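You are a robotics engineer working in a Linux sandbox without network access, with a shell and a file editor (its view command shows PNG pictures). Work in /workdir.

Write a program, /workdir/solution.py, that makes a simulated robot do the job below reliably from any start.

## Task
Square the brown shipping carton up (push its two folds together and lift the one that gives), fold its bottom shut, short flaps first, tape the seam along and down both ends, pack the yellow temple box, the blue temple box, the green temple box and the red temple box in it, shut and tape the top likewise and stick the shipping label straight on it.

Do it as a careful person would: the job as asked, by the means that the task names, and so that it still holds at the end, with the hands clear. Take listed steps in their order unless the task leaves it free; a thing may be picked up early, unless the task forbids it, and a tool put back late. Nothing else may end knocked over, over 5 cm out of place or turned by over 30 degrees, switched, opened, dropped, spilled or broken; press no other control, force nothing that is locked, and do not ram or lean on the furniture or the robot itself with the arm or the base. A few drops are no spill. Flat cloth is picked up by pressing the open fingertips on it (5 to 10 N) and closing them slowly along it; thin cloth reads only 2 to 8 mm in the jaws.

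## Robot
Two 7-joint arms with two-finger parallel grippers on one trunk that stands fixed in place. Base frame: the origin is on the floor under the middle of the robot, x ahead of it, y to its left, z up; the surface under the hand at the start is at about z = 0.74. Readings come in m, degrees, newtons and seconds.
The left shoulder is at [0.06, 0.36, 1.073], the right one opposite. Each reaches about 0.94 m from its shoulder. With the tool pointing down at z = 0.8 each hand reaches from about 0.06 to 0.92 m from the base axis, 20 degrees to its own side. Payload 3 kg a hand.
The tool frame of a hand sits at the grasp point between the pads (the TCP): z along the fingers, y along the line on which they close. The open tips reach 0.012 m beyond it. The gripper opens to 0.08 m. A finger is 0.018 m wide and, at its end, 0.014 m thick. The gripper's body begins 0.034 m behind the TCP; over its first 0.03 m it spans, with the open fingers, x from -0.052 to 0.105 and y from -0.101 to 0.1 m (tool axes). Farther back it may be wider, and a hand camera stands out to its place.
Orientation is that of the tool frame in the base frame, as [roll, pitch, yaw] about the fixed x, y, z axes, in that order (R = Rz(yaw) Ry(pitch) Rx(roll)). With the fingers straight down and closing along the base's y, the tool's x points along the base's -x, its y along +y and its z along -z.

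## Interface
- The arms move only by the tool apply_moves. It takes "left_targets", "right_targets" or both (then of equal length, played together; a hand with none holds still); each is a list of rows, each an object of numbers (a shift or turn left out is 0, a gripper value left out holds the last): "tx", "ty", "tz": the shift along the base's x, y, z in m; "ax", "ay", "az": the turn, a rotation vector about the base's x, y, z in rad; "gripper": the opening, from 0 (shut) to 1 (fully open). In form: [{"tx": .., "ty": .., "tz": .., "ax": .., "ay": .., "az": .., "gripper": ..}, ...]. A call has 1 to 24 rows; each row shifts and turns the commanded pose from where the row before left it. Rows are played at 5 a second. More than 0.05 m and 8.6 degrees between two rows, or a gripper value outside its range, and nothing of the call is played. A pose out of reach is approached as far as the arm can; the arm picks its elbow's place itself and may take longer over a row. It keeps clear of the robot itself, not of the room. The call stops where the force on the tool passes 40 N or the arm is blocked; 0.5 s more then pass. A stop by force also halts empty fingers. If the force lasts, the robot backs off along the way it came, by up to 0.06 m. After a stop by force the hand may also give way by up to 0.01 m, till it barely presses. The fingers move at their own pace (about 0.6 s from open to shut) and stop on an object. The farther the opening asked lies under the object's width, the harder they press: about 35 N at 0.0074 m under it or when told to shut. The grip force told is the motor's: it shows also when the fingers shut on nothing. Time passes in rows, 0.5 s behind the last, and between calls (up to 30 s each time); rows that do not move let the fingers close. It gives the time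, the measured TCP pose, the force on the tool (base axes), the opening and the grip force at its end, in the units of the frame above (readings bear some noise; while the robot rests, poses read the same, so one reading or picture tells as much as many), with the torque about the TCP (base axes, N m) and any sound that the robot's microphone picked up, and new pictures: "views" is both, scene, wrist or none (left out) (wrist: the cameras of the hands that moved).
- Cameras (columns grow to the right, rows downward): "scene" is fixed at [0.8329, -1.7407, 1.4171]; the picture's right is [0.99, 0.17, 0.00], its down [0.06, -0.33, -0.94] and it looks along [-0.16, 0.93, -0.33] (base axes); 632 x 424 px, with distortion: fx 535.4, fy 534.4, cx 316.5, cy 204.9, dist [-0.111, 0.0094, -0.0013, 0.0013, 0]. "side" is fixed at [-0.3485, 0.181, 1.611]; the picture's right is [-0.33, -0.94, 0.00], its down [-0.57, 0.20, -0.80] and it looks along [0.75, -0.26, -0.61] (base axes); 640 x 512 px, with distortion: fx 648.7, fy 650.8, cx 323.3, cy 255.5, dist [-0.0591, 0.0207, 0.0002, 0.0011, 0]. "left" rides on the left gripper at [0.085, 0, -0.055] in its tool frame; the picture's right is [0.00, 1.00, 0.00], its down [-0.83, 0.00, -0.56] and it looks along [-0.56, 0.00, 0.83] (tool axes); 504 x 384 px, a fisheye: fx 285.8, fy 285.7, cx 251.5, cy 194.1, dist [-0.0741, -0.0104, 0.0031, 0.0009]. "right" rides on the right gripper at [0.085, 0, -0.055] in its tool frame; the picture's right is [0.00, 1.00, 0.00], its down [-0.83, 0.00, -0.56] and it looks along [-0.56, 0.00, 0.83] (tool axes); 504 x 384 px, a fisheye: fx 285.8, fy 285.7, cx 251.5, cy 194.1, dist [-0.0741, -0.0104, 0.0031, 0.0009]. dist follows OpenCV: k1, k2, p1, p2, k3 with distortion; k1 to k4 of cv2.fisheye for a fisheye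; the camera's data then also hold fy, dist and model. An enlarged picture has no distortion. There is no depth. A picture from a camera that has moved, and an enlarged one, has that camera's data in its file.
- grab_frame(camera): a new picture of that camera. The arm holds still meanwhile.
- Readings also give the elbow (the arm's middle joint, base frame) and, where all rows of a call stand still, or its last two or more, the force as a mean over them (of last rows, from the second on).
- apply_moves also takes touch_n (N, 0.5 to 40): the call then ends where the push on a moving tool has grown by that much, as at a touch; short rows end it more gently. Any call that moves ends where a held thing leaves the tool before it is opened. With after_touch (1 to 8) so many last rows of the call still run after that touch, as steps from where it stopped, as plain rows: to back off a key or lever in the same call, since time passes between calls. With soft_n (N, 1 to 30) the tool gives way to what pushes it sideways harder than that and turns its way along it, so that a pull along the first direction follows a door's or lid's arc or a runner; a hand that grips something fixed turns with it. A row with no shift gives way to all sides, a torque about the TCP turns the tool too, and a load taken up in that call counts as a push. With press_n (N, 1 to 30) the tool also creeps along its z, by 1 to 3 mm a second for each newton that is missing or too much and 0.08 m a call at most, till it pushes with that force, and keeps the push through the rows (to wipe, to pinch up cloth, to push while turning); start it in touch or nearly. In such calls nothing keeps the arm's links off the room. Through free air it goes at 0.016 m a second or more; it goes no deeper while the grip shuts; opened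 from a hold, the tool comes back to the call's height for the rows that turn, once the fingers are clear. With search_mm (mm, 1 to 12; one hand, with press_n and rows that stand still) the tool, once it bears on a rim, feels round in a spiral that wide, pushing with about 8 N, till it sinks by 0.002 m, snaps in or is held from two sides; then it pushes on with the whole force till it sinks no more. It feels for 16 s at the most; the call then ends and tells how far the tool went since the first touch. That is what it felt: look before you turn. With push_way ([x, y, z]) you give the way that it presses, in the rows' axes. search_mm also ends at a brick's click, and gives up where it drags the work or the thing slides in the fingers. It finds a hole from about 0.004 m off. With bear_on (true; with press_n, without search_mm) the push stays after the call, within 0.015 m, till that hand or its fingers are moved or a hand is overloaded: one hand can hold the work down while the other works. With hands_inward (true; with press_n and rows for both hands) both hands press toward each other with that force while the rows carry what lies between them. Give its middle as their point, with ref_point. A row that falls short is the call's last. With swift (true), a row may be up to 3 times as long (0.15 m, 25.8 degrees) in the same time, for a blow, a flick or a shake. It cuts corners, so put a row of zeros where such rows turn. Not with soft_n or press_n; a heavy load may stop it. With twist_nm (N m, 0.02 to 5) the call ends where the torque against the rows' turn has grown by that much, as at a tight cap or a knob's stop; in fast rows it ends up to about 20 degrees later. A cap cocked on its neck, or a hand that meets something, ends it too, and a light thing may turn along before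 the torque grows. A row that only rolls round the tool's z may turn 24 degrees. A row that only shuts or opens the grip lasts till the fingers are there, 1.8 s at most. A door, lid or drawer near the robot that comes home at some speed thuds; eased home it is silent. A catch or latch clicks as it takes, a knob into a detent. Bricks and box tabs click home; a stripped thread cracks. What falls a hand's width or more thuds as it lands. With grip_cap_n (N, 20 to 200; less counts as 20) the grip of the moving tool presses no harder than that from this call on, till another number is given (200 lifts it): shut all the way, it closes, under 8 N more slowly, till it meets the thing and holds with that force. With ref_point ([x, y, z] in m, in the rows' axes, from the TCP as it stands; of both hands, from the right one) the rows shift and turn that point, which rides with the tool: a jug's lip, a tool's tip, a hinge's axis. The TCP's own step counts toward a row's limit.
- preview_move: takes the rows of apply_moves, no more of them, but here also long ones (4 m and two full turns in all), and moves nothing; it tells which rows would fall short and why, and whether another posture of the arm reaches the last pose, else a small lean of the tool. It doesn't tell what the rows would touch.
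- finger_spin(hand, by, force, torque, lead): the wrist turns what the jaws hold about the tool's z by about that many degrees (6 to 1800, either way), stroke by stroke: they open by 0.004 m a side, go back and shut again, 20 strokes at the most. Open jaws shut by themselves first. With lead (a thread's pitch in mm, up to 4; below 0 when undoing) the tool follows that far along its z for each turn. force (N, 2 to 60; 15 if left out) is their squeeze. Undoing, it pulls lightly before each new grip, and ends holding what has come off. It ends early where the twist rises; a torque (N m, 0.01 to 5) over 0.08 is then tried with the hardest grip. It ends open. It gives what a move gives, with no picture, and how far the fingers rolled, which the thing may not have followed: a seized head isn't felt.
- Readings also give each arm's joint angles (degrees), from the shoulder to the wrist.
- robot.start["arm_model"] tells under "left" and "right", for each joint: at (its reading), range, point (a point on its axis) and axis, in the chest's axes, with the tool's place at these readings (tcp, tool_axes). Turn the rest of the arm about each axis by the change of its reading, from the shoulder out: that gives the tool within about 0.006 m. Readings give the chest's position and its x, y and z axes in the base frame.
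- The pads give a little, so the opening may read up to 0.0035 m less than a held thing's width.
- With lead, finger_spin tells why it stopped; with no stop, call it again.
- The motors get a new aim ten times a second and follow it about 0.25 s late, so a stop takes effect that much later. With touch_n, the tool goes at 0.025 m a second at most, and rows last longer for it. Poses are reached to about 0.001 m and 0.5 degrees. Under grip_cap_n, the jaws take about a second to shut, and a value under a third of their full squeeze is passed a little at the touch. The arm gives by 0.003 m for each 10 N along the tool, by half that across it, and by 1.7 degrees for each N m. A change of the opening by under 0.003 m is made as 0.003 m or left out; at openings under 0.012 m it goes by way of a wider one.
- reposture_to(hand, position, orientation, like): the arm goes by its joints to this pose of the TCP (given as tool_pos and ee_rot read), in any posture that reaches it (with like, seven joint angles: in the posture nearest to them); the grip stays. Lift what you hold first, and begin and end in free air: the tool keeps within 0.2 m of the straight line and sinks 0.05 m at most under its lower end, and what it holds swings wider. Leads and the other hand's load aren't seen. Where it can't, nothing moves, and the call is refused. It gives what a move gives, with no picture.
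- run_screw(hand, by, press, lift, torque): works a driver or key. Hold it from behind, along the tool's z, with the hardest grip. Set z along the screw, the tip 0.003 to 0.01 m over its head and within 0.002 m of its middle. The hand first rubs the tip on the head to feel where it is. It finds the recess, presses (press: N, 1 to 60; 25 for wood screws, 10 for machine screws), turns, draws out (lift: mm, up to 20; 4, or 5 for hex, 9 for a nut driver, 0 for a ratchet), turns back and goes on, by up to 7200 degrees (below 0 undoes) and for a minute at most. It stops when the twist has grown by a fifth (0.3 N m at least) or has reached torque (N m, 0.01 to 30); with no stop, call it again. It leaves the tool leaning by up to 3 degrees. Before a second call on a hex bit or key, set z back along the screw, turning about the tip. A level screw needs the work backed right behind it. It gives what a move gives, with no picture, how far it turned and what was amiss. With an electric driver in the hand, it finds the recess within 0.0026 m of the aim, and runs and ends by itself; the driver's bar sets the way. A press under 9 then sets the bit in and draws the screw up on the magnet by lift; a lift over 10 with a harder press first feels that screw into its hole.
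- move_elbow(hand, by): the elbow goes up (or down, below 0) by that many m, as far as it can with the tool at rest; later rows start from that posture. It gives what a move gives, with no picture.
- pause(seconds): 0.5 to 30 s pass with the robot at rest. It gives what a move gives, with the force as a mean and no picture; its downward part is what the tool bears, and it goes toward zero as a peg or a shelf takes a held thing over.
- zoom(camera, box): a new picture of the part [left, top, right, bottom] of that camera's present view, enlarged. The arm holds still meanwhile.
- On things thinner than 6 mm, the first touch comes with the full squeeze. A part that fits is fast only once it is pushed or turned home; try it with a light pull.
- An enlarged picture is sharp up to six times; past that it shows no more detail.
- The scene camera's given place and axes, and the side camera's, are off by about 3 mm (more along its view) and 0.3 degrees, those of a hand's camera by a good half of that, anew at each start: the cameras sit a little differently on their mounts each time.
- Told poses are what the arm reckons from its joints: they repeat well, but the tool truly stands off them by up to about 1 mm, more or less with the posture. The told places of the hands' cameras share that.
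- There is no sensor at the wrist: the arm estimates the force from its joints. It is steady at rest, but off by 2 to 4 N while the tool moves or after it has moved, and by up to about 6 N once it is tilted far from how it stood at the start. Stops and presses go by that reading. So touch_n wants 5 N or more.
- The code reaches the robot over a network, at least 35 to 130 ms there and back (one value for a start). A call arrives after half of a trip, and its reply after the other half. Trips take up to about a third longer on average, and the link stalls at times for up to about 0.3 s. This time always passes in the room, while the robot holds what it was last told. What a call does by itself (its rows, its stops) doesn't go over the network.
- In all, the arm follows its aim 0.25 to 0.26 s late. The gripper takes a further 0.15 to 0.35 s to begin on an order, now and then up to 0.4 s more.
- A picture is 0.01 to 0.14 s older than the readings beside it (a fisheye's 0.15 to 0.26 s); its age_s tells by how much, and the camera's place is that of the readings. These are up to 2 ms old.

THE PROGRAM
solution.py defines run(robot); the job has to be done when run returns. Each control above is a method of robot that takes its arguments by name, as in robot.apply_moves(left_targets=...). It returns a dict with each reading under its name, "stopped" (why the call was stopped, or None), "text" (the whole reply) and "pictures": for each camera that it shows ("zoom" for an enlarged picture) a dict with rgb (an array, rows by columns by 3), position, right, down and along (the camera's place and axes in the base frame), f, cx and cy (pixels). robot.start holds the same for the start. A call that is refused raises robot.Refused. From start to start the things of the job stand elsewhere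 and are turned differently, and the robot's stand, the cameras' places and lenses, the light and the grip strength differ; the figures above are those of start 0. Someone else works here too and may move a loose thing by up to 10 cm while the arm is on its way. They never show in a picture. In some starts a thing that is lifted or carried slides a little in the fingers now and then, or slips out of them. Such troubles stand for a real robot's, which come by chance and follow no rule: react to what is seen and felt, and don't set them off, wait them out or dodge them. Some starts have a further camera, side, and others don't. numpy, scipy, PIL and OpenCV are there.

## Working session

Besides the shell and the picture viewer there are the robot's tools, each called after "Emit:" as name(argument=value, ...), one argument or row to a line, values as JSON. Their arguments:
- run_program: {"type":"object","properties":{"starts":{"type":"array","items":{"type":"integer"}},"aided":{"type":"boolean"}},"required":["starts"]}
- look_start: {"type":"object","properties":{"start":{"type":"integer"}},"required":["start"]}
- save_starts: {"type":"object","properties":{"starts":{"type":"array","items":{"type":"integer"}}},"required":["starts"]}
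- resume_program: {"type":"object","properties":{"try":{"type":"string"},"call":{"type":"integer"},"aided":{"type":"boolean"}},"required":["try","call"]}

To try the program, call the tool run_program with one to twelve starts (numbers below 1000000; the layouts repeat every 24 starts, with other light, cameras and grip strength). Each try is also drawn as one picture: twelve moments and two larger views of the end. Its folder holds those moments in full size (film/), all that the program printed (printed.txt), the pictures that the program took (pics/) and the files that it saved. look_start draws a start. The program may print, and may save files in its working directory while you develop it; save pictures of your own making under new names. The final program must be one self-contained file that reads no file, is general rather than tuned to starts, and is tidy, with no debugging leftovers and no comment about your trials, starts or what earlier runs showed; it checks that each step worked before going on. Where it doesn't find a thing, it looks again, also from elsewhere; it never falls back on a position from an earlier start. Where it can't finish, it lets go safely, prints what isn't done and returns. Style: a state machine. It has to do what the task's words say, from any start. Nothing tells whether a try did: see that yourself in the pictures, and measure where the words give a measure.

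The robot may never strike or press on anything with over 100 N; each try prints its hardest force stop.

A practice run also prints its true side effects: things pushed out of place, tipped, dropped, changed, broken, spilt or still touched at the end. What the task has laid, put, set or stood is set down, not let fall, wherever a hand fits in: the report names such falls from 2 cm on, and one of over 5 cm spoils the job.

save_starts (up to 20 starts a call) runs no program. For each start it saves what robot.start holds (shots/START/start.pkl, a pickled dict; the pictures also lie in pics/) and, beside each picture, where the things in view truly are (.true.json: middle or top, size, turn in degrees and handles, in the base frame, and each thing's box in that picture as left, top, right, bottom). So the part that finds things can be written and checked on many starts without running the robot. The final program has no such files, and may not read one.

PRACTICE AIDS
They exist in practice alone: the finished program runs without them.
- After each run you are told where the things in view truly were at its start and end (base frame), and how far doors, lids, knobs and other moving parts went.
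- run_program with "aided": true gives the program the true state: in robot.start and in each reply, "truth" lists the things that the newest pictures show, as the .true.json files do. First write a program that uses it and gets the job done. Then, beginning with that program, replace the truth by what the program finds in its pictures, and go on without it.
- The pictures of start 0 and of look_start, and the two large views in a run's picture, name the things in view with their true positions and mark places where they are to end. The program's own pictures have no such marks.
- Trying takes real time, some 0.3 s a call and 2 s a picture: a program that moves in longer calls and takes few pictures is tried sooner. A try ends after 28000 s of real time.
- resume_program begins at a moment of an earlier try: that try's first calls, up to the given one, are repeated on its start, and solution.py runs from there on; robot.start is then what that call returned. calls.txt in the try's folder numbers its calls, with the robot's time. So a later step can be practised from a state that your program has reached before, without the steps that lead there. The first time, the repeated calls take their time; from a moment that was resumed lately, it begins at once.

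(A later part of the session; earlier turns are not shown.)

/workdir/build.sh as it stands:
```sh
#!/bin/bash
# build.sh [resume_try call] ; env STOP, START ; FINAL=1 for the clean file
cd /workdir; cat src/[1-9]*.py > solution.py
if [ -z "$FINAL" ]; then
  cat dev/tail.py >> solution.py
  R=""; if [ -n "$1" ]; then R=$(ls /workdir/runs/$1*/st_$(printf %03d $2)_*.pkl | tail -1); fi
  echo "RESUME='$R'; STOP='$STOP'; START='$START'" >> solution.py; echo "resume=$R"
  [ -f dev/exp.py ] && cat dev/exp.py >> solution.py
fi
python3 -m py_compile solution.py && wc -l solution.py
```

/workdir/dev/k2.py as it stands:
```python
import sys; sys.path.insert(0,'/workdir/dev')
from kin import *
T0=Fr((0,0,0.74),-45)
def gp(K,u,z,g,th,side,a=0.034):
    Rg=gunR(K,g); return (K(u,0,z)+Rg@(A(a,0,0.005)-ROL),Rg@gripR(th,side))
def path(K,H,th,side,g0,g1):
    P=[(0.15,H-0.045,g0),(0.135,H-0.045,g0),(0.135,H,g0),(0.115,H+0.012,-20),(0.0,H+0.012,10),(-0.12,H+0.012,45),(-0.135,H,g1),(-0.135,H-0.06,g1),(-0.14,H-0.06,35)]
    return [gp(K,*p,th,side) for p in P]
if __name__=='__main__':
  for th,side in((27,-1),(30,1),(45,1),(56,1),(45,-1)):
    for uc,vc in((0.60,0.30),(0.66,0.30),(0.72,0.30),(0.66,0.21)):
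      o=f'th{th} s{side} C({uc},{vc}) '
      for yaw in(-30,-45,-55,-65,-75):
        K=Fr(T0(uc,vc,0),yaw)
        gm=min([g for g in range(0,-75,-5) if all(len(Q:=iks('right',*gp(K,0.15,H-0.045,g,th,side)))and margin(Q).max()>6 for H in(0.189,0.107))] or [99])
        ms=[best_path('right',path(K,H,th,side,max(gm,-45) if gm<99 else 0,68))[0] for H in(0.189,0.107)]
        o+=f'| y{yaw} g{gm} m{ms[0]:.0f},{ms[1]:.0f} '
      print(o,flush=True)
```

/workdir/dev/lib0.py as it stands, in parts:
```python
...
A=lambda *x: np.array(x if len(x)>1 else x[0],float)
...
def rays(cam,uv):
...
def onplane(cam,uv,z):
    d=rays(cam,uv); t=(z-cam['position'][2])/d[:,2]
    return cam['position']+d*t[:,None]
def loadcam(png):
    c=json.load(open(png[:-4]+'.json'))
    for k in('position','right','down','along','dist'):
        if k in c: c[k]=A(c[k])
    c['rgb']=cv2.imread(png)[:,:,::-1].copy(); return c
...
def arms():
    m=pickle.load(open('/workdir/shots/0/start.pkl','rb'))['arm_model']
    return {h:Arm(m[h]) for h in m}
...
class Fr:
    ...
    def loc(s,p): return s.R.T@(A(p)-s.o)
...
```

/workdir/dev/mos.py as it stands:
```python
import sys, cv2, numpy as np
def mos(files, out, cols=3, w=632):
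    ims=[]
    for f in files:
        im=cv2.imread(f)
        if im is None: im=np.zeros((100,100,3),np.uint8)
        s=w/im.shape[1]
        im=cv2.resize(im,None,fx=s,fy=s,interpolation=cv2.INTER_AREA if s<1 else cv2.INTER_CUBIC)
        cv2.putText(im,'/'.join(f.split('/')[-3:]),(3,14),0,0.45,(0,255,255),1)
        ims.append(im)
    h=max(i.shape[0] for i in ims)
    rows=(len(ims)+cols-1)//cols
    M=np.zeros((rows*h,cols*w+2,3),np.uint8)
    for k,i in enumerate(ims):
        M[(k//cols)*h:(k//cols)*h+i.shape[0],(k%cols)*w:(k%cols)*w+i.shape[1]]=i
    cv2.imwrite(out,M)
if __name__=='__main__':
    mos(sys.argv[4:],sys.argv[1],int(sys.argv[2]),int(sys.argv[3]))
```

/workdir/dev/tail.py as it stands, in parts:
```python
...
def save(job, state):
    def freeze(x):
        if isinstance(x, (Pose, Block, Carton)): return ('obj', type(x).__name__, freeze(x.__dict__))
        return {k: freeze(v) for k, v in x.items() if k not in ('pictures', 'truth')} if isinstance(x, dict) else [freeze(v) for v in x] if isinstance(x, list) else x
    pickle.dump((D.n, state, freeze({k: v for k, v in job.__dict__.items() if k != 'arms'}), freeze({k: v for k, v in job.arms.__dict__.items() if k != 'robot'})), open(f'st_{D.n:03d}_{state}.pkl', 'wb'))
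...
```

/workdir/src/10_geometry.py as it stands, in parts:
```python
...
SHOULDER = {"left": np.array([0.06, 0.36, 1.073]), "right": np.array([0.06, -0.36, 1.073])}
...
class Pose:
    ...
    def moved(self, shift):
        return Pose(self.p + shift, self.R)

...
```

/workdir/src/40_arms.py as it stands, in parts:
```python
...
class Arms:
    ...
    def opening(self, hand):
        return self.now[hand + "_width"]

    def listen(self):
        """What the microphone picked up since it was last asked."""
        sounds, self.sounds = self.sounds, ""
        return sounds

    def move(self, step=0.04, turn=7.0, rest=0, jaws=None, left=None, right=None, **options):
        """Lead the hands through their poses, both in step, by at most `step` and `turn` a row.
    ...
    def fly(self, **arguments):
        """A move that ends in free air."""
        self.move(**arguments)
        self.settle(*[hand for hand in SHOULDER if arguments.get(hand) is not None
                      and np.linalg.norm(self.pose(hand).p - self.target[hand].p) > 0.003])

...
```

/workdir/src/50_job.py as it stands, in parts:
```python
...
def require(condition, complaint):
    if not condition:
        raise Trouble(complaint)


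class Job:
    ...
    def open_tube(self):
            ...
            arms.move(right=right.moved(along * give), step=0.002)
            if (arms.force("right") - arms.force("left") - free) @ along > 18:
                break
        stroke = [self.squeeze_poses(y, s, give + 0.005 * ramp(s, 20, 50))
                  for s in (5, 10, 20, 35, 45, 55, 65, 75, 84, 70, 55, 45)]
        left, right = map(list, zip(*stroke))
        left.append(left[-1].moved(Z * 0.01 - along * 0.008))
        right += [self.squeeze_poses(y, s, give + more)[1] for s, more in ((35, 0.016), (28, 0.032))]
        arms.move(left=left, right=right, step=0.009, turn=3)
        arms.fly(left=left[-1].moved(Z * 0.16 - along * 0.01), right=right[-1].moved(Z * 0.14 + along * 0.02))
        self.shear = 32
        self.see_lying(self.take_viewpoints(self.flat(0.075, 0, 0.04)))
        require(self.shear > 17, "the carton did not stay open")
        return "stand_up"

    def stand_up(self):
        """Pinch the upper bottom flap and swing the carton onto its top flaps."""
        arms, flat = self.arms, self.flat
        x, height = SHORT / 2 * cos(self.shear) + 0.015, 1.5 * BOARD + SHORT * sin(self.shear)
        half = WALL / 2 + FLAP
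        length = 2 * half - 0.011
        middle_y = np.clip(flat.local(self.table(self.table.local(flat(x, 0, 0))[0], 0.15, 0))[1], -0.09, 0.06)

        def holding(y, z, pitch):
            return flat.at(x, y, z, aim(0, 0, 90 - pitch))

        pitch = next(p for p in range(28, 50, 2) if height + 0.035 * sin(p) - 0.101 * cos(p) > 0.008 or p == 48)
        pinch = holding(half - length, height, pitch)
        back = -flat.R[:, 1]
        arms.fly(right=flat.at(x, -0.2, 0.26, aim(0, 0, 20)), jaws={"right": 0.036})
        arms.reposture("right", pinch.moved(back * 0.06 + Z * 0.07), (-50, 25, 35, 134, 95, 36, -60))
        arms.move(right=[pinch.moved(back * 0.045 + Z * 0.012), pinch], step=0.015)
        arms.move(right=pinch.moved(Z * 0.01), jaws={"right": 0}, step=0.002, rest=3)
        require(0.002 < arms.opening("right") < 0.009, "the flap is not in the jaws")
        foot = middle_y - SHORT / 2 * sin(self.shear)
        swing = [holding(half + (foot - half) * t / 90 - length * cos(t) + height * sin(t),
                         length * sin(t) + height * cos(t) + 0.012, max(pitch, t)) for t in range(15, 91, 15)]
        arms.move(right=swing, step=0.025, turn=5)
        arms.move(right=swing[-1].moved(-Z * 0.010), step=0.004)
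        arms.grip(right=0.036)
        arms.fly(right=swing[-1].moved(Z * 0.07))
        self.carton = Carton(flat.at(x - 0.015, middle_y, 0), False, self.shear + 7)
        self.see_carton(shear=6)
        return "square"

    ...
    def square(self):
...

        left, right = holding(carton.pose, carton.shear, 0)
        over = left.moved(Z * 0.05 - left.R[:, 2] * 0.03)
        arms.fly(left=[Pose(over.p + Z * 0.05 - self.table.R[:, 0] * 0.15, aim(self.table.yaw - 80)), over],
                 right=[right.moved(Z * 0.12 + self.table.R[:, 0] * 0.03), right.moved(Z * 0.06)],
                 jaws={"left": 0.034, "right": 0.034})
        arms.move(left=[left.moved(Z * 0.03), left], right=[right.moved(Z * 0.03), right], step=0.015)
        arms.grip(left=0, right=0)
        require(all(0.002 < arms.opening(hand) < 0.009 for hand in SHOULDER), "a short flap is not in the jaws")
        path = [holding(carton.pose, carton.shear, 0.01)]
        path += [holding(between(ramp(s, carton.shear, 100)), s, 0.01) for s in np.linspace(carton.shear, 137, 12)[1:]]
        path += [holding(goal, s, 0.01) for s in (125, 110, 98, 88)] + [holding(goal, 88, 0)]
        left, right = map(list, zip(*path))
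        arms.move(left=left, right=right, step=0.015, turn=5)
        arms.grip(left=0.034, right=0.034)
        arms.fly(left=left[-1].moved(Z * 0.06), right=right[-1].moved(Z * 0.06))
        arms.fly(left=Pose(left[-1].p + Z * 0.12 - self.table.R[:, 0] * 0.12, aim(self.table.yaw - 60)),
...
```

```bash
cd /workdir; python3 - <<'E'
p='src/50_job.py'; s=open(p).read()
s=s.replace('''        arms.move(left=left, right=right, step=0.009, turn=3)
        arms.fly(left=left[-1].moved(Z * 0.16''','''        arms.move(left=left[:9], right=right[:9], step=0.009, turn=3)
        arms.move(left=left[9:], right=right[9:], step=0.012, turn=4)
        arms.fly(left=left[-1].moved(Z * 0.16''')
s=s.replace('''        require(0.002 < arms.opening("right") < 0.009, "the flap is not in the jaws")
''','')
s=s.replace('''        arms.move(right=swing, step=0.025, turn=5)
''','''        arms.move(right=swing[0], step=0.015, turn=5)
        require(arms.holds_board("right"), "the flap is not in the jaws")
        arms.move(right=swing[1:], step=0.025, turn=5)
''')
s=s.replace('''all(0.002 < arms.opening(hand) < 0.009 for hand in SHOULDER)''','''all(map(arms.holds_board, SHOULDER))''')
open(p,'w').write(s)
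p='src/40_arms.py'; s=open(p).read()
s=s.replace('''    def listen(self):''','''    def holds_board(self, hand):
        return 0.0015 < self.opening(hand) < 0.009

    def listen(self):''')
open(p,'w').write(s)
E
./build.sh 031 3
```

```text
resume=/workdir/runs/031_start3/st_003_open_tube.pkl
900 solution.py
```

Emit:
resume_program(
  try="031_start3",
  call=3,
  aided=true,
)

```text
start 3: the program ran to its end; ended at 82 s after 39 calls; force stops 0; side effects: none; picture: runs/038_start3/film.png
truly, at the start (base frame, m): brown shipping carton middle [0.645, -0.168, 0.742], turned -45.0 degrees; yellow temple box middle [0.457, -0.094, 0.757], turned 47.0 degrees; brown shipping carton inside top [0.613, -0.2, 0.828], turned -45.0 degrees; blue temple box middle [0.401, -0.038, 0.757], turned 43.0 degrees; green temple box middle [0.564, 0.012, 0.757], turned 46.0 degrees; red temple box middle [0.507, 0.068, 0.757], turned 43.0 degrees; shipping label middle [0.634, 0.139, 0.815], turned -45.0 degrees; label feeder middle [0.653, 0.158, 0.777], turned -45.0 degrees; brown shipping carton left bottom flap middle [0.556, -0.207, 0.749], turned to 0.0 degrees (shut 90.0, open 0.0); brown shipping carton front bottom flap middle [0.578, -0.235, 0.742], turned to 0.0 degrees (shut 90.0, open 0.0); brown shipping carton left wall middle [0.62, -0.144, 0.749], turned to 2.0 degrees (shut 90.0, open 0.0); brown shipping carton back bottom flap middle [0.699, -0.355, 0.752], turned to 0.0 degrees (shut 90.0, open 0.0); brown shipping carton left top flap middle [0.684, -0.08, 0.749], turned to 0.0 degrees (shut 90.0, open 0.0); brown shipping carton front top flap middle [0.711, -0.102, 0.742], turned to 0.0 degrees (shut 90.0, open 0.0);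 brown shipping carton right bottom flap middle [0.726, -0.377, 0.745], turned to -0.0 degrees (shut 90.0, open 0.0); brown shipping carton back wall middle [0.765, -0.289, 0.752], turned to 178.0 degrees (shut 90.0, open 0.0)
truly, at the end (base frame, m): brown shipping carton middle [0.587, -0.264, 0.876], turned -69.0 degrees; yellow temple box middle [0.457, -0.094, 0.757], turned 47.0 degrees; brown shipping carton inside top [0.668, -0.233, 0.921], turned -69.0 degrees; blue temple box middle [0.401, -0.038, 0.757], turned 43.0 degrees; green temple box middle [0.564, 0.012, 0.757], turned 46.0 degrees; red temple box middle [0.507, 0.068, 0.757], turned 43.0 degrees; shipping label middle [0.634, 0.139, 0.815], turned -45.0 degrees; brown shipping carton front bottom flap middle [0.587, -0.263, 0.97], turned to 0.1 degrees (shut 90.0, open 0.0); brown shipping carton left bottom flap middle [0.626, -0.122, 0.966], turned to 0.2 degrees (shut 90.0, open 0.0); brown shipping carton right bottom flap middle [0.712, -0.35, 0.966], turned to -0.2 degrees (shut 90.0, open 0.0); brown shipping carton back bottom flap middle [0.751, -0.208, 0.97], turned to 0.1 degrees (shut 90.0, open 0.0); brown shipping carton left wall middle [0.626, -0.121, 0.876], turned to 88.1 degrees (shut 90.0, open 0.0); brown shipping carton right wall middle [0.712, -0.35, 0.876], turned to 88.1 degrees (shut 90.0, open 0.0); brown shipping carton back wall middle [0.751, -0.208, 0.876], turned to 91.9 degrees (shut 90.0, open 0.0); brown shipping carton left top flap middle [0.626, -0.121, 0.787], turned to -1.3 degrees (shut 90.0, open 0.0)
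truly, parts that move: brown shipping carton left bottom flap turns from 90 (shut) to 0 (open) degrees: 0 at the start, -0.6 to 0.3 on the way, 0.2 at the end; brown shipping carton front bottom flap turns from 90 (shut) to 0 (open) degrees: 0 at the start, 0 to 0.1 on the way, 0.1 at the end; brown shipping carton left wall turns from 90 (shut) to 0 (open) degrees: 2 at the start, 2 to 132.6 on the way, 88.1 at the end; brown shipping carton back bottom flap turns from 90 (shut) to 0 (open) degrees: 0 at the start, -12.8 to 0.1 on the way, 0.1 at the end; brown shipping carton left top flap turns from 90 (shut) to 0 (open) degrees: 0 at the start, -1.3 to 0 on the way, -1.3 at the end; brown shipping carton front top flap turns from 90 (shut) to 0 (open) degrees: 0 at the start, 0 to 0 on the way, 0 at the end; brown shipping carton right bottom flap turns from 90 (shut) to 0 (open) degrees: -0 at the start, -0.2 to -0 on the way, -0.2 at the end; brown shipping carton back wall turns from 90 (shut) to 0 (open) degrees: 178 at the start, 47.4 to 178 on the way, 91.9 at the end
3 open_tube t=3 real=0
  6 lying d[-2 3] sh2 s0.89 err[0 -2] 0.0 Lw2 
  19 lying d[-1 0] sh21 s0.81 err[1 -1] 0.5 Lw22 
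19 stand_up t=31 real=31
  31 see d[2 -5] y-46.4 sh28 fl[1 2 1 3] s0.72 err[4 -2] 0.4 Lw28 
31 square t=54 real=62
  42 see d[-2 3] y-69.8 sh88 fl[-0 -0 2 3] s0.69 err[4 -1] 0.8 Lw88 
42 end fold_short_flaps real=115
```

```bash
cd /workdir; for n in 020 021 025; do echo "--- $n"; sed -n '/^def run/,$p' runs/${n}_start3/solution.py; done; echo; cut -c1-220 runs/025_start3/printed.txt
```

```text
--- 020
def run(robot):
    b=Bot(robot)
    F=Fr((0.645,-0.168,0.74),-45); K=Fr(F(0.0795,-0.029,0),-48)
    b.go(left=(K(-0.2,0,0.36),K.R@down(0)))
    R=K.R@down(90); v=0.029
    def at(be,r=0.0845):
        t=np.radians(be)
        if be<=90: return tip(K(0.1215-r*np.sin(t)+0.008,v,0.183+r*np.cos(t)+0.002*np.sin(t)),R)
        r=0.063
        return tip(K(0.1215-r*np.sin(t)-0.0135,v,0.185+r*np.cos(t)),R)
    b.go(right=[tip(K(0.13,v,0.30),R)+(0,),tip(K(0.1295,v,0.275),R)],views='scene'); rep(b,K,'above',['right'])
    b.go(right=at(0),step=0.004,views='scene'); rep(b,K,0,['right'])
    for Bs in([8,16,24],[35,45],[55,65],[78,90],[100,110],[120,130],[138]):
        b.go(right=[at(x) for x in Bs],step=0.008,hold=2,views='scene'); rep(b,K,Bs[-1],['right'])
    b.pic('side')
    b.go(right=[at(x) for x in(120,100,90)]+[tip(K(0.045,v,0.23),R),tip(K(0.045,v,0.33),R)],step=0.02,views='both'); rep(b,K,'up',['right'])
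--- 021
def run(robot):
    b=Bot(robot)
    F=Fr((0.645,-0.168,0.74),-45); K=Fr(F(0.0795,-0.029,0),-48); K=Fr(K(0.0075,-0.004,0),-47)
    b.go(left=(K(-0.38,0,0.33),K.R@down(0)))
    R=K.R@down(90); v=0.029
    def at(be,r=0.0845):
        t=np.radians(be)
        if be<=90: return tip(K(-(0.1215-r*np.sin(t)+0.008),v,0.183+r*np.cos(t)+0.002*np.sin(t)),R)
        r=0.058
        return tip(K(-(0.1215-r*np.sin(t)-0.0135),v,0.185+r*np.cos(t)),R)
    b.go(right=[tip(K(-0.13,v,0.30),R)+(0,),tip(K(-0.1295,v,0.275),R)],views='scene'); rep(b,K,'above',['right'])
    b.go(right=at(0),step=0.004,views='scene'); rep(b,K,0,['right'])
    for Bs in([8,16,24,35,45],[55,65,78,90],[100,110,120,130],[138],[146]):
        b.go(right=[at(x) for x in Bs],step=0.008,hold=2,views='scene'); rep(b,K,Bs[-1],['right'])
    b.go(right=[at(x) for x in(120,100,90)]+[tip(K(-0.045,v,0.23),R),tip(K(-0.045,v,0.31),R)],step=0.02,views='both'); rep(b,K,'up',['right'])
    def lg(be,s,r=0.0845):
        t=np.radians(be); return tip(K(0,s*(0.087-r*np.sin(t)+0.004),0.187+r*np.cos(t)+0.002*np.sin(t)),R)
    b.go(right=[tip(K(0,-0.091,0.30),R),tip(K(0,-0.091,0.278),R)])
    for Bs in([0],[8,16],[24],[35],[45],[55,65],[78],[90],[96]):
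        b.go(right=[lg(x,-1) for x in Bs],step=0.006,hold=2,views='scene'); rep(b,K,Bs[-1],['right'])
    b.go(right=[lg(x,-1,0.09) for x in(80,60,45,30,20)]+[tip(K(0,-0.05,0.32),R)],step=0.02,views='both'); rep(b,K,'up',['right'])
    b.pic('side')
--- 025
def run(robot):
    b=Bot(robot)
    K=Fr((0.6716,-0.2381,0.74),-46); K=Fr(K(-0.002,0,0),-46)
    R=K.R@down(90); v=-0.04; off=(0.009,0,0.012)
    b.go(right=[tip(K(0,v,0.31),R)+(1,),tip(K(0,v,0.225),R)],step=0.02)
    b.go(right=tip(K(0,v,0.181),R),step=0.007,views='scene'); rep(b,K,'hold',['right'])
    R2=K.R@pitched(0,55)
    b.go(left=[tip(K(-0.2,0.1,0.33),R2,off)+(0,),tip(K(-0.102,0.115,0.25),R2,off)],views='scene'); rep(b,K,'lround'); print(b.joints('left'))
    def far(be,r=0.058):
        t=np.radians(be); d=0.002
        return tip(K(-0.102,(0.087-r*np.sin(t)+d*np.cos(t)+0.0135),0.187+r*np.cos(t)+d*np.sin(t)),R2,off)
    for Ws in([far(0),far(10),far(20)],[far(30),far(45)],[far(60),far(75),far(90)],[tip(K(-0.102,0.0425,0.1845),R2,off)]):
        r=b.go(left=Ws,step=0.008,hold=2,views='scene'); rep(b,K,'far')
        if r['stopped']: return
    if b.truth['carton back bottom flap']['now']<85: return
    b.go(right=tip(K(0,v,0.31),R),step=0.03,views='scene'); rep(b,K,'off')
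    def lg(be,r=0.0845):
        t=np.radians(be); return tip(K(0.01,-(0.087-r*np.sin(t)+0.004),0.187+r*np.cos(t)+0.002*np.sin(t)),R)
    b.go(right=[tip(K(0.01,-0.091,0.31),R)+(0,),tip(K(0.01,-0.091,0.278),R)],hold=3)
    for Bs in([0,8,16,24,35],[45,55,65],[78,90]):
        r=b.go(right=[lg(x) for x in Bs],step=0.006,hold=2,views='scene'); rep(b,K,Bs[-1])
        if r['stopped']: return
    b.go(right=tip(K(0.01,0,0.186),R),step=0.003,hold=2,views='scene'); rep(b,K,'seam')
    RL=K.R@pitched(0,50)
    b.go(left=[tip(K(-0.102,0.04,0.215),RL,off),tip(K(-0.10,0,0.215),RL,off)+(0.6,)],hold=3,views='scene'); rep(b,K,'lup')
    b.go(left=tip(K(-0.10,0,0.1845),RL,off),step=0.006,hold=3,views='scene'); rep(b,K,'ldown')
    b.go(right=tip(K(0.01,0,0.26),R),views='both'); rep(b,K,'rup')
    b.go(right=[(K(0.25,-0.1,0.3),R,1),(A(0.80,-0.55,0.92),pitched(15,25))],views='wrist')
    h=A(0.906,-0.536,0.769); a=heading(55); c=heading(55+90)
    R=pitched(28,38)
    p=h-0.04*a+0.02*c; p[2]=0.772
    b.go(right=[(p+Z*0.06,R),(p,R)],views='wrist'); gun(b,'straddle')
    p=p+0.08*heading(155)
    b.go(right=(p,R),step=0.015,views='wrist'); gun(b,'hook')
    p=p+0.02*heading(155)
    b.go(right=(p,R,0),step=0.004,hold=3,views='wrist'); gun(b,'grip')
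    b.grip('right',1)
    b.go(right=(b.cmd['right'][0]+Z*0.1+heading(30)*0.06,pitched(30,15)),views='wrist'); t=findgun(b,p+heading(30)*0.05)
    h=A(t['handles'][0]); a=heading(t['yaw']); c=heading(t['yaw']+90)
    R=pitched(t['yaw'],45); p=h+0.034*a+Z*0.004
    b.go(right=[(p-R[:,2]*0.02+Z*0.07,R),(p,R)],step=0.02,views='wrist'); gun(b,'at')
    b.grip('right',0,views='wrist'); gun(b,'grip')
    b.go(right=(p+Z*0.1,R),step=0.02,hold=3,views='both'); gun(b,'lift')
    rep(b,K)

hold t=109.7 C[-1 -87 136] y0 t90 Lb93 Lw88 Rb93 Rw88 |r[1 -39 194] F[1 0 4] w80
lround t=113.6 C[-1 -87 136] y0 t90 Lb94 Lw88 Rb93 Rw88 |l[-108 115 264] F[-0 0 -2] w0|r[1 -40 193] F[1 1 4] w80
[ 68.3  35.2 -34.7  97.6 107.9  17.7 -96.7]
far t=115.8 C[2 -92 136] y1 t90 Kb8 Ft2 Lb93 Lw88 Rb93 Rw88 |l[-109 85 258] F[-2 4 2] w0|r[1 -41 194] F[2 -2 5] w80
far t=117.6 C[3 -103 136] y1 t90 Kb20 Kt-5 Fb7 Ft8 Lb93 Lw88 Rb93 Rw88 |l[-109 64 249] F[-1 5 9] w0 ERR7|r[1 -40 193] F[1 -2 3] w80
far t=119.8 C[2 -92 136] y1 t90 Kb85 Lb93 Lw88 Rb92 Rw88 |l[-108 43 206] F[-2 2 5] w0|r[1 -40 194] F[1 -0 5] w80
far t=121.0 C[2 -92 136] y1 t90 Kb90 Lb93 Lw88 Rb92 Rw88 |l[-108 42 203] F[-3 3 6] w0 ERR5|r[1 -40 194] F[1 -0 5] w80
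off t=123.3 C[2 -92 136] y1 t90 Kb90 Kt2 Lb90 Lw88 Rb90 Rw88 |l[-108 42 203] F[-3 2 6] w0 ERR5|r[0 -39 321] F[-0 -1 1] w80
35 t=128.3 C[2 -90 136] y2 t90 Kb90 Kt3 Fb32 Lb90 Lw88 Rb90 Rw88 |l[-108 43 203] F[-2 3 7] w0 ERR5|r[10 -42 273] F[-2 -2 9] w0
65 t=131.1 C[3 -92 136] y1 t90 Kb90 Fb63 Lb90 Lw88 Rb90 Rw88 |l[-109 41 203] F[-3 -0 7] w0 ERR5|r[9 -12 240] F[-2 0 7] w0
90 t=133.5 C[3 -94 136] y1 t90 Kb90 Fb89 Lb90 Lw88 Rb90 Rw88 |l[-108 41 203] F[-3 -0 7] w0 ERR5|r[10 -4 202] F[-0 2 5] w0
seam t=135.1 C[4 -89 136] y2 t90 Kb90 Kt3 Fb90 Lb90 Lw88 Rb90 Rw88 |l[-108 43 203] F[-2 4 7] w0 ERR4|r[11 1 201] F[0 -4 6] w0
lup t=136.9 C[4 -88 136] y2 t90 Kb90 Kt4 Fb90 Lb90 Lw88 Rb90 Rw88 |l[-105 0 230] F[-1 -0 -1] w48|r[11 1 201] F[0 -1 8] w0
ldown t=139.3 C[4 -88 136] y2 t90 Kb90 Kt4 Fb90 Lb90 Lw88 Rb90 Rw88 |l[-105 0 203] F[-1 -0 7] w48 ERR4|r[11 1 201] F[1 -1 7] w0
rup t=140.3 C[4 -88 136] y2 t90 Kb90 Kt4 Fb90 Lb90 Lw88 Rb90 Rw88 |l[-105 0 203] F[-1 -1 7] w48 ERR5|r[10 2 272] F[1 -1 1] w0
straddle 145.2 ([0.906, -0.536, 0.769], [0.945, -0.449, 0.769], 55.0, 0) F [-0.3 -0.1  0.2] M [-0.21, 0.08, -0.11] w 0.0799 0.0 err [ 0.001  0.    -0.   ] [-37.  74.  33.  64.   2.  24. -62.] None
hook 146.9 ([0.863, -0.508, 0.769], [0.927, -0.438, 0.769], 37.0, 0) F [ 0.8 -1.1 -1. ] M [0.06, 0.11, -0.1] w 0.0799 0.0 err [0.001 0.001 0.   ] [-45.  63.  36.  93.   4.   9. -64.] None
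grip 149.2 ([0.837, -0.483, 0.769], [0.911, -0.424, 0.769], 28.0, 0) F [ 1.  -1.6  2.9] M [0.02, 0.03, -0.24] w 0.0218 21.6 err [0.001 0.    0.   ] [-47.  61.  38.  98.   4.   6. -64.] None
gun 151.9 ([0.836, -0.483, 0.769], [0.911, -0.424, 0.769], 28.0, 0) F [-0.3 -2.1  1.3] M [0.1, 0.03, 0.02] w 0.0797 0.1 err [-0. -0. -0.] [-23.  51.  17.  77.  -4.  42. -40.] None
at 154.5 ([0.836, -0.483, 0.769], [0.911, -0.424, 0.769], 28.0, 0) F [ 0.5 -0.5 -1.4] M [-0.15, 0.01, -0.04] w 0.0797 0.0 err [ 0.003 -0.004  0.006] [-37.  72.  39.  76.   5.  10. -65.] None
grip 156.1 ([0.839, -0.486, 0.769], [0.913, -0.427, 0.769], 28.0, 0) F [ 2.8 -1.   6.8] M [0.02, 0.0, -0.11] w 0.022 22.2 err [ 0.002 -0.004  0.006] [-37.  72.  39.  76.   5.   9. -65.] None
lift 158.3 ([0.836, -0.483, 0.869], [0.909, -0.425, 0.85], 28.0, 11) F [ 1.6 -1.3 -3.5] M [-0.37, 0.59, -0.02] w 0.022 21.9 err [0.001 0.001 0.   ] [-39.  60.  39.  84.   6.  12. -60.] None
 t=158.3 C[1 -89 136] y1 t90 Kb90 Fb90 Lb90 Lw88 Rb90 Rw88 |l[-105 0 203] F[-2 -1 6] w48 ERR5|r[302 -18 133] F[2 0 -4] w22
```

```bash
cd /workdir; cat dev/vt.py; cat dev/kin.py; python3 - <<'E'
import pickle,glob
n,s,d,a=pickle.load(open(glob.glob('/workdir/runs/038*/st_042*')[0],'rb')); print(d['carton']); print(a['now'].keys())
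E
python3 dev/mos.py dev/m.png 1 1100 runs/038_start3/fit_042*.jpg
```

```text
import sys,glob,json,time,pickle,os
sys.path.insert(0,'/workdir/dev')
for f in sorted(glob.glob('/workdir/src/[1-9]*.py')): exec(compile(open(f).read(),f,'exec'))
from lib0 import loadcam
np.set_printoptions(precision=4,suppress=True,linewidth=200)
def truth(s):
    tr={}
    for g in glob.glob(f'/workdir/shots/{s}/pics/000_*.true.json'):
        d=json.load(open(g)); d=d['things'] if isinstance(d,dict) else d
        for t in d: tr[t['name']]=t
    return tr
def shot0(s,h):
    c=loadcam(f'/workdir/shots/{s}/pics/000_{h}.png'); return Shot(c,white_of(c))
T0=on_table(0,0,-45)
_fit=fit; LOG=[]
def fit(sights,model,*a,**k):
    r=_fit(sights,model,*a,**k); LOG.append((sights,model(r[0]),r)); return r
def draw(entry,size=400):
    sights,shapes,r=entry; out=[]
    for v,w in sights:
        im=np.dstack([w*100+128]*3).astype(np.uint8); im[~v.shown]=(90,60,60)
        cs,_=cv2.findContours(v.outline(shapes),cv2.RETR_LIST,cv2.CHAIN_APPROX_NONE); cv2.drawContours(im,cs,-1,(0,0,255),1)
        cv2.putText(im,f'{r[1]:.2f}',(5,25),0,0.8,(0,255,255),2); out.append(cv2.resize(im,(size,size),interpolation=cv2.INTER_AREA))
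    return out
def show(entries,cols=4,size=400,out='/workdir/dev/m.png'):
    ims=[i for e in entries for i in draw(e,size)]; ims+=[ims[0]*0]*(-len(ims)%cols)
    cv2.imwrite(out,np.vstack([np.hstack(ims[i:i+cols]) for i in range(0,len(ims),cols)]))
from lib0 import *
LO=A(-164,-99,-164,6,-164,-33,-209); HI=A(164,99,164,174,164,179,119)
SH={'right':A(0.06,-0.36,1.073),'left':A(0.06,0.36,1.073)}
MIR=np.diag([1.,-1,1])
def Rzs(a):
    c,s=np.cos(a),np.sin(a); o,l=np.zeros_like(a),np.ones_like(a)
    return np.stack([c,-s,o,s,c,o,o,o,l],-1).reshape(a.shape+(3,3))
def Rys(a):
    c,s=np.cos(a),np.sin(a); o,l=np.zeros_like(a),np.ones_like(a)
    return np.stack([c,o,s,o,l,o,-s,o,c],-1).reshape(a.shape+(3,3))
def chain(h,q):
    "points: shoulder, upper, elbow, fore, wrist, o7, tcp; R"
    q=np.radians(np.atleast_2d(A(q))); R=Rzs(q[:,0])@Rys(q[:,1]); P=[np.zeros((len(q),3))]
    P.append(R@A(0,0,.316)); R=R@Rzs(q[:,2]); P.append(P[-1]+R@A(.0825,0,0)); R=R@Rys(q[:,3])
    P.append(P[-1]+R@A(-.0825,0,0.08)); P.append(P[-1]+R@A(0,0,.304)); R=R@Rzs(q[:,4])@Rys(q[:,5])
    P.append(P[-1]+R@A(-.088,0,0)); R=R@Rzs(q[:,6]); P.append(P[-1]+R@A(0,0,.207))
    P=np.stack(P,1)
    if h=='left': P=P@MIR; R=MIR@R@MIR
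    return P+SH[h],R
def iks(h,p,R,n=330,flip=False):
    "all postures (degrees) within the joint ranges"
    d=A(p)-SH[h]
    if h=='left': d=MIR@d; R=MIR@R@MIR
    q7=np.radians(np.linspace(LO[6],HI[6],n)); R6=R@Rzs(-q7)
    W=d-0.207*R[:,2]+0.088*R6[:,:,0]
    a,b=np.hypot(.0825,.316),np.hypot(.0825,.384)
    c=((W**2).sum(1)-a*a-b*b)/(2*a*b); ok=np.abs(c)<1
    q4=np.arccos(np.clip(c,-1,1))+np.arctan2(.0825,.316)+np.arctan2(.0825,.384)
    w4=Rys(-q4)@A(.0825,0,.316)+A(-.0825,0,.384)
    e=np.einsum('nji,nj->ni',R6,W); r=np.hypot(e[:,0],e[:,2]); ok&=np.abs(w4[:,2])<r
    out=[]
    for s in(1,-1):
        q6=-np.arctan2(e[:,0],e[:,2])+s*np.arccos(np.clip(w4[:,2]/r,-1,1))
        q5=np.arctan2(-e[:,1]*np.sign(w4[:,0]),(e[:,0]*np.cos(q6)+e[:,2]*np.sin(q6))*np.sign(w4[:,0]))
        R3=R6@Rys(-q6)@Rzs(-q5)@Rys(-q4)
        q2=np.arccos(np.clip(R3[:,2,2],-1,1)); q1=np.arctan2(R3[:,1,2],R3[:,0,2]); q3=np.arctan2(R3[:,2,1],-R3[:,2,0])
        for f in(0,1):
            Q=np.column_stack([q1+f*np.pi,q2*(1-2*f),q3+f*np.pi,q4,q5,q6,q7])
            Q[:,:6]=(Q[:,:6]+np.pi)%(2*np.pi)-np.pi
            Q=np.degrees(Q[ok]); out.append(Q[((Q>LO)&(Q<HI)).all(1)])
    return np.vstack(out)
def margin(Q):
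    m=np.minimum(Q-LO,HI-Q); m[...,3]=np.minimum(m[...,3],Q[...,3]-45); return m.min(-1)
def dense(W,step=0.03,ang=6):
    out=[W[0]]
    for (p,R),(q,S) in zip(W[:-1],W[1:]):
        rv=Rot.from_matrix(S@R.T).as_rotvec(); k=int(max(1,np.ceil(np.linalg.norm(q-p)/step),np.ceil(np.degrees(np.linalg.norm(rv))/ang)))
        out+=[(p+(q-p)*i/k,Rot.from_rotvec(rv*i/k).as_matrix()@R) for i in range(1,k+1)]
    return out
def best_path(h,W,jump=18,q0=None,score=None):
    "max-min joint margin along a path"
    D=dense(W); back=[]; QS=[]
    for k,(p,R) in enumerate(D):
        Q=iks(h,p,R); Q=Q[np.abs(Q[:,0])<110]
        if k==0 and q0 is not None and len(Q): Q=Q[[np.abs(Q-q0).sum(1).argmin()]]
        if not len(Q): return -1,f'unreachable {k}/{len(D)}'
        m=margin(Q) if score is None else score(Q,k/len(D))
        if k==0: v=m; c=np.zeros(len(Q))
        else:
            d=np.abs(Q[:,None]-QS[-1][None]).max(2)
            t=np.where(d<jump,np.minimum(v[None],m[:,None]),-99); cc=c[None]+d**2*1e-4
            i=(t-cc).argmax(1); r=np.arange(len(Q)); v=t[r,i]; c=cc[r,i]; back.append(i)
            if v.max()<-90: return -1,f'broken {k}/{len(D)}'
        QS.append(Q)
    i=(v-c).argmax(); m=v[i]; P=[QS[-1][i]]
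    for k in range(len(D)-2,-1,-1): i=back[k][i]; P.append(QS[k][i])
    return m,A(P[::-1])
def track(h,W,q0):
    "nearest-posture tracking, like a local controller"
    q=A(q0); P=[]
    for p,R in dense(W,0.015,3):
        Q=iks(h,p,R,n=660)
        if not len(Q): return -1,A(P)
        d=((Q-q)**2).sum(1); i=d.argmin()
        if P and d[i]>35**2: return -2,A(P)
        q=Q[i]; P.append(q)
    return margin(A(P)).min(),A(P)
def fq(q): return '['+' '.join(f'{x:.0f}' for x in q)+']'
('obj', 'Carton', {'pose': ('obj', 'Pose', {'p': array([ 0.66888249, -0.23258876,  0.74      ]), 'R': array([[ 0.34564219,  0.93836639,  0.        ],
       [-0.93836639,  0.34564219,  0.        ],
       [ 0.        ,  0.        ,  1.        ]])}), 'upright': False, 'shear': np.float64(88.35198796585382), 'flaps': array([-0.03925909, -0.14943905,  1.85852782,  2.70129288]), 'waist': 0.1365, 'crease': 0.187, 'top': 0.18875})
dict_keys(['stopped', 'text', 't', 'left_tool_pos', 'left_ee_rot', 'left_ft_force', 'left_moment', 'left_width', 'left_gripper_force', 'left_joint angles', 'left_elbow', 'right_tool_pos', 'right_ee_rot', 'right_ft_force', 'right_moment', 'right_width', 'right_gripper_force', 'right_joint angles', 'right_elbow', 'chest position', 'chest axes', 'arm_model', "left joints allow a turn about the tool's z of", "right joints allow a turn about the tool's z of", 'taken', 'left_mean force', 'right_mean force'])
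```

View /workdir/dev/m.png

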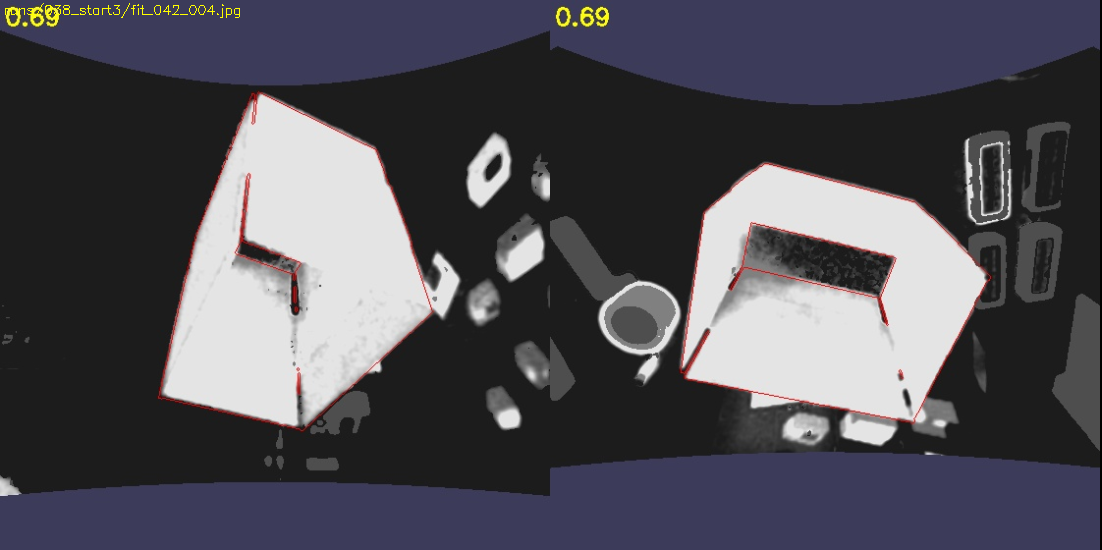

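```bash
cd /workdir; grep -n "^def \|^class " dev/lib0.py | tr '\n' ';'; cat dev/k4.py | head -40; ls shots/3/pics shots/0/pics | tr '\n' ' '; python3 - <<'E'
from PIL import Image
a=Image.open('shots/0/pics/000_side.png').convert('RGB'); b=Image.open('shots/0/pics/000_scene.png').convert('RGB')
o=Image.new('RGB',(1272,512)); o.paste(a,(0,0)); o.paste(b,(640,0)); o.save('dev/m.png')
E
```

```text
6:def unit(v): v=np.asarray(v,float); return v/np.linalg.norm(v);7:def rot(axis,deg): return Rot.from_rotvec(unit(axis)*np.radians(deg)).as_matrix();9:def tool(z,y=None,x=None):;16:def down(yaw): return rot(Z,yaw)@np.diag([-1.,1,-1]);18:def look_pose(target,dist,R):;21:class Bot:;95:def project(cam,P):;109:def rays(cam,uv):;124:def onplane(cam,uv,z):;127:def loadcam(png):;132:def ortho(cam,o,ex,ey,w,h,res):;138:def zoom_at(b,c,cam,P,half):;144:class Arm:;177:def arms():;180:def grid(im,res,stepmm,x0=0,y0=0):;189:class Fr:;194:def tip(p,R,off=(0,0,0.012)): return (A(p)-R@A(off),R);195:def rep(b,F,tag=''):;205:def gunframe(b):;207:def pitched(yaw,th):;210:def heading(yaw): return rot(Z,yaw)[:,0];211:def gun(b,tag=''):;216:def gunR(F,g):;219:def gripR(th,side=1):;221:def gunpose(F,u,v,z,g,at=A(0.034,0,0.004),th=45):;223:def rep(b,F,tag='',hands=('left','right')):;236:def findgun(b,P,c='right',tag='gun'):;238:def inhand(b,t):;244:def quiet(): pass;247:def rep(b,F,tag='',hands=('left','right')):;250:def _n(s,r):;from k2 import *
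th,side=30,-1
for uc,vc in((0.62,0.305),(0.66,0.305),(0.70,0.305),(0.66,0.205),(0.70,0.205)):
  o=f'C({uc},{vc}) '
  for yaw in(-55,-65,-75,-85):
    K=Fr(T0(uc,vc,0),yaw)
    gm=min([g for g in range(0,-75,-5) if all(len(Q:=iks('right',*gp(K,0.15,H-0.06,g,th,side)))and margin(Q).max()>8 for H in(0.189,0.107))] or [99])
    ms=[best_path('right',path(K,H,th,side,max(gm,-50) if gm<99 else 0,g1)) for H,g1 in((0.189,85),(0.107,72))]
    o+=f'| y{yaw} g{gm} m{ms[0][0]:.0f},{ms[1][0]:.0f} '
    if (uc,vc,yaw)==(0.66,0.305,-75): keep=ms
  print(o,flush=True)
for m,P in keep: print([fq(q) for q in P[::max(1,len(P)//6)]])
shots/0/pics: 000_left.json 000_left.png 000_left.true.json 000_right.json 000_right.png 000_right.true.json 000_scene.json 000_scene.png 000_scene.true.json 000_side.json 000_side.png 000_side.true.json  shots/3/pics: 000_left.json 000_left.png 000_left.true.json 000_right.json 000_right.png 000_right.true.json 000_scene.json 000_scene.png 000_scene.true.json 000_side.json 000_side.png 000_side.true.json 
```

View /workdir/dev/m.png

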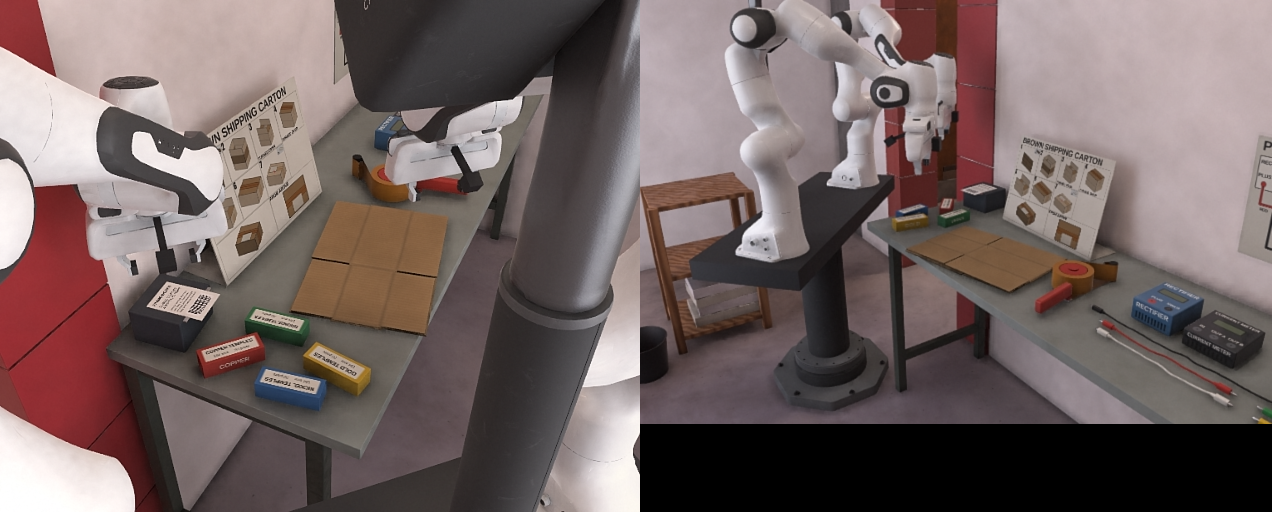

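```bash
cd /workdir/dev; cat k2.py; sed -n 216,222p lib0.py; python3 - <<'E'
from lib0 import *
a=loadcam('../shots/0/pics/000_side.png'); b=loadcam('../shots/0/pics/000_scene.png'); T=Fr((0,0,.74),-45)
def tri(u,v):
    M=np.zeros((3,3)); r=np.zeros(3)
    for c,x in((a,u),(b,v)):
        d=rays(c,[x])[0]; d=d/np.linalg.norm(d); P=np.eye(3)-np.outer(d,d); M+=P; r+=P@A(c['position'])
    return T.loc(np.linalg.solve(M,r)).round(3)
print(tri((293,77),(477,161)),tri((323,190),(448,258)),tri((227,286),(356,216)), T.loc(onplane(a,[(360,445)],.74)[0]).round(3), T.loc(onplane(a,[(108,352)],.74)[0]).round(3))
E
```

```text
import sys; sys.path.insert(0,'/workdir/dev')
from kin import *
T0=Fr((0,0,0.74),-45)
def gp(K,u,z,g,th,side,a=0.034):
    Rg=gunR(K,g); return (K(u,0,z)+Rg@(A(a,0,0.005)-ROL),Rg@gripR(th,side))
def path(K,H,th,side,g0,g1):
    P=[(0.15,H-0.045,g0),(0.135,H-0.045,g0),(0.135,H,g0),(0.115,H+0.012,-20),(0.0,H+0.012,10),(-0.12,H+0.012,45),(-0.135,H,g1),(-0.135,H-0.06,g1),(-0.14,H-0.06,35)]
    return [gp(K,*p,th,side) for p in P]
if __name__=='__main__':
  for th,side in((27,-1),(30,1),(45,1),(56,1),(45,-1)):
    for uc,vc in((0.60,0.30),(0.66,0.30),(0.72,0.30),(0.66,0.21)):
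      o=f'th{th} s{side} C({uc},{vc}) '
      for yaw in(-30,-45,-55,-65,-75):
        K=Fr(T0(uc,vc,0),yaw)
        gm=min([g for g in range(0,-75,-5) if all(len(Q:=iks('right',*gp(K,0.15,H-0.045,g,th,side)))and margin(Q).max()>6 for H in(0.189,0.107))] or [99])
        ms=[best_path('right',path(K,H,th,side,max(gm,-45) if gm<99 else 0,68))[0] for H in(0.189,0.107)]
        o+=f'| y{yaw} g{gm} m{ms[0]:.0f},{ms[1]:.0f} '
      print(o,flush=True)
def gunR(F,g):
    a=np.sin(np.radians(g))*F.u-np.cos(np.radians(g))*Z; n=-F.v
    return np.column_stack([a,np.cross(n,a),n])
def gripR(th,side=1):
    t=np.radians(th); return tool(A(np.sin(t),0,-np.cos(t)),x=(-side,0,0))
def gunpose(F,u,v,z,g,at=A(0.034,0,0.004),th=45):
    Rg=gunR(F,g); return (F(u,v,z)+Rg@(at-ROL),Rg@gripR(th))
[0.895 0.567 0.293] [0.889 0.487 0.011] [0.458 0.496 0.013] [0.229 0.105 0.   ] [0.215 0.609 0.   ]
```

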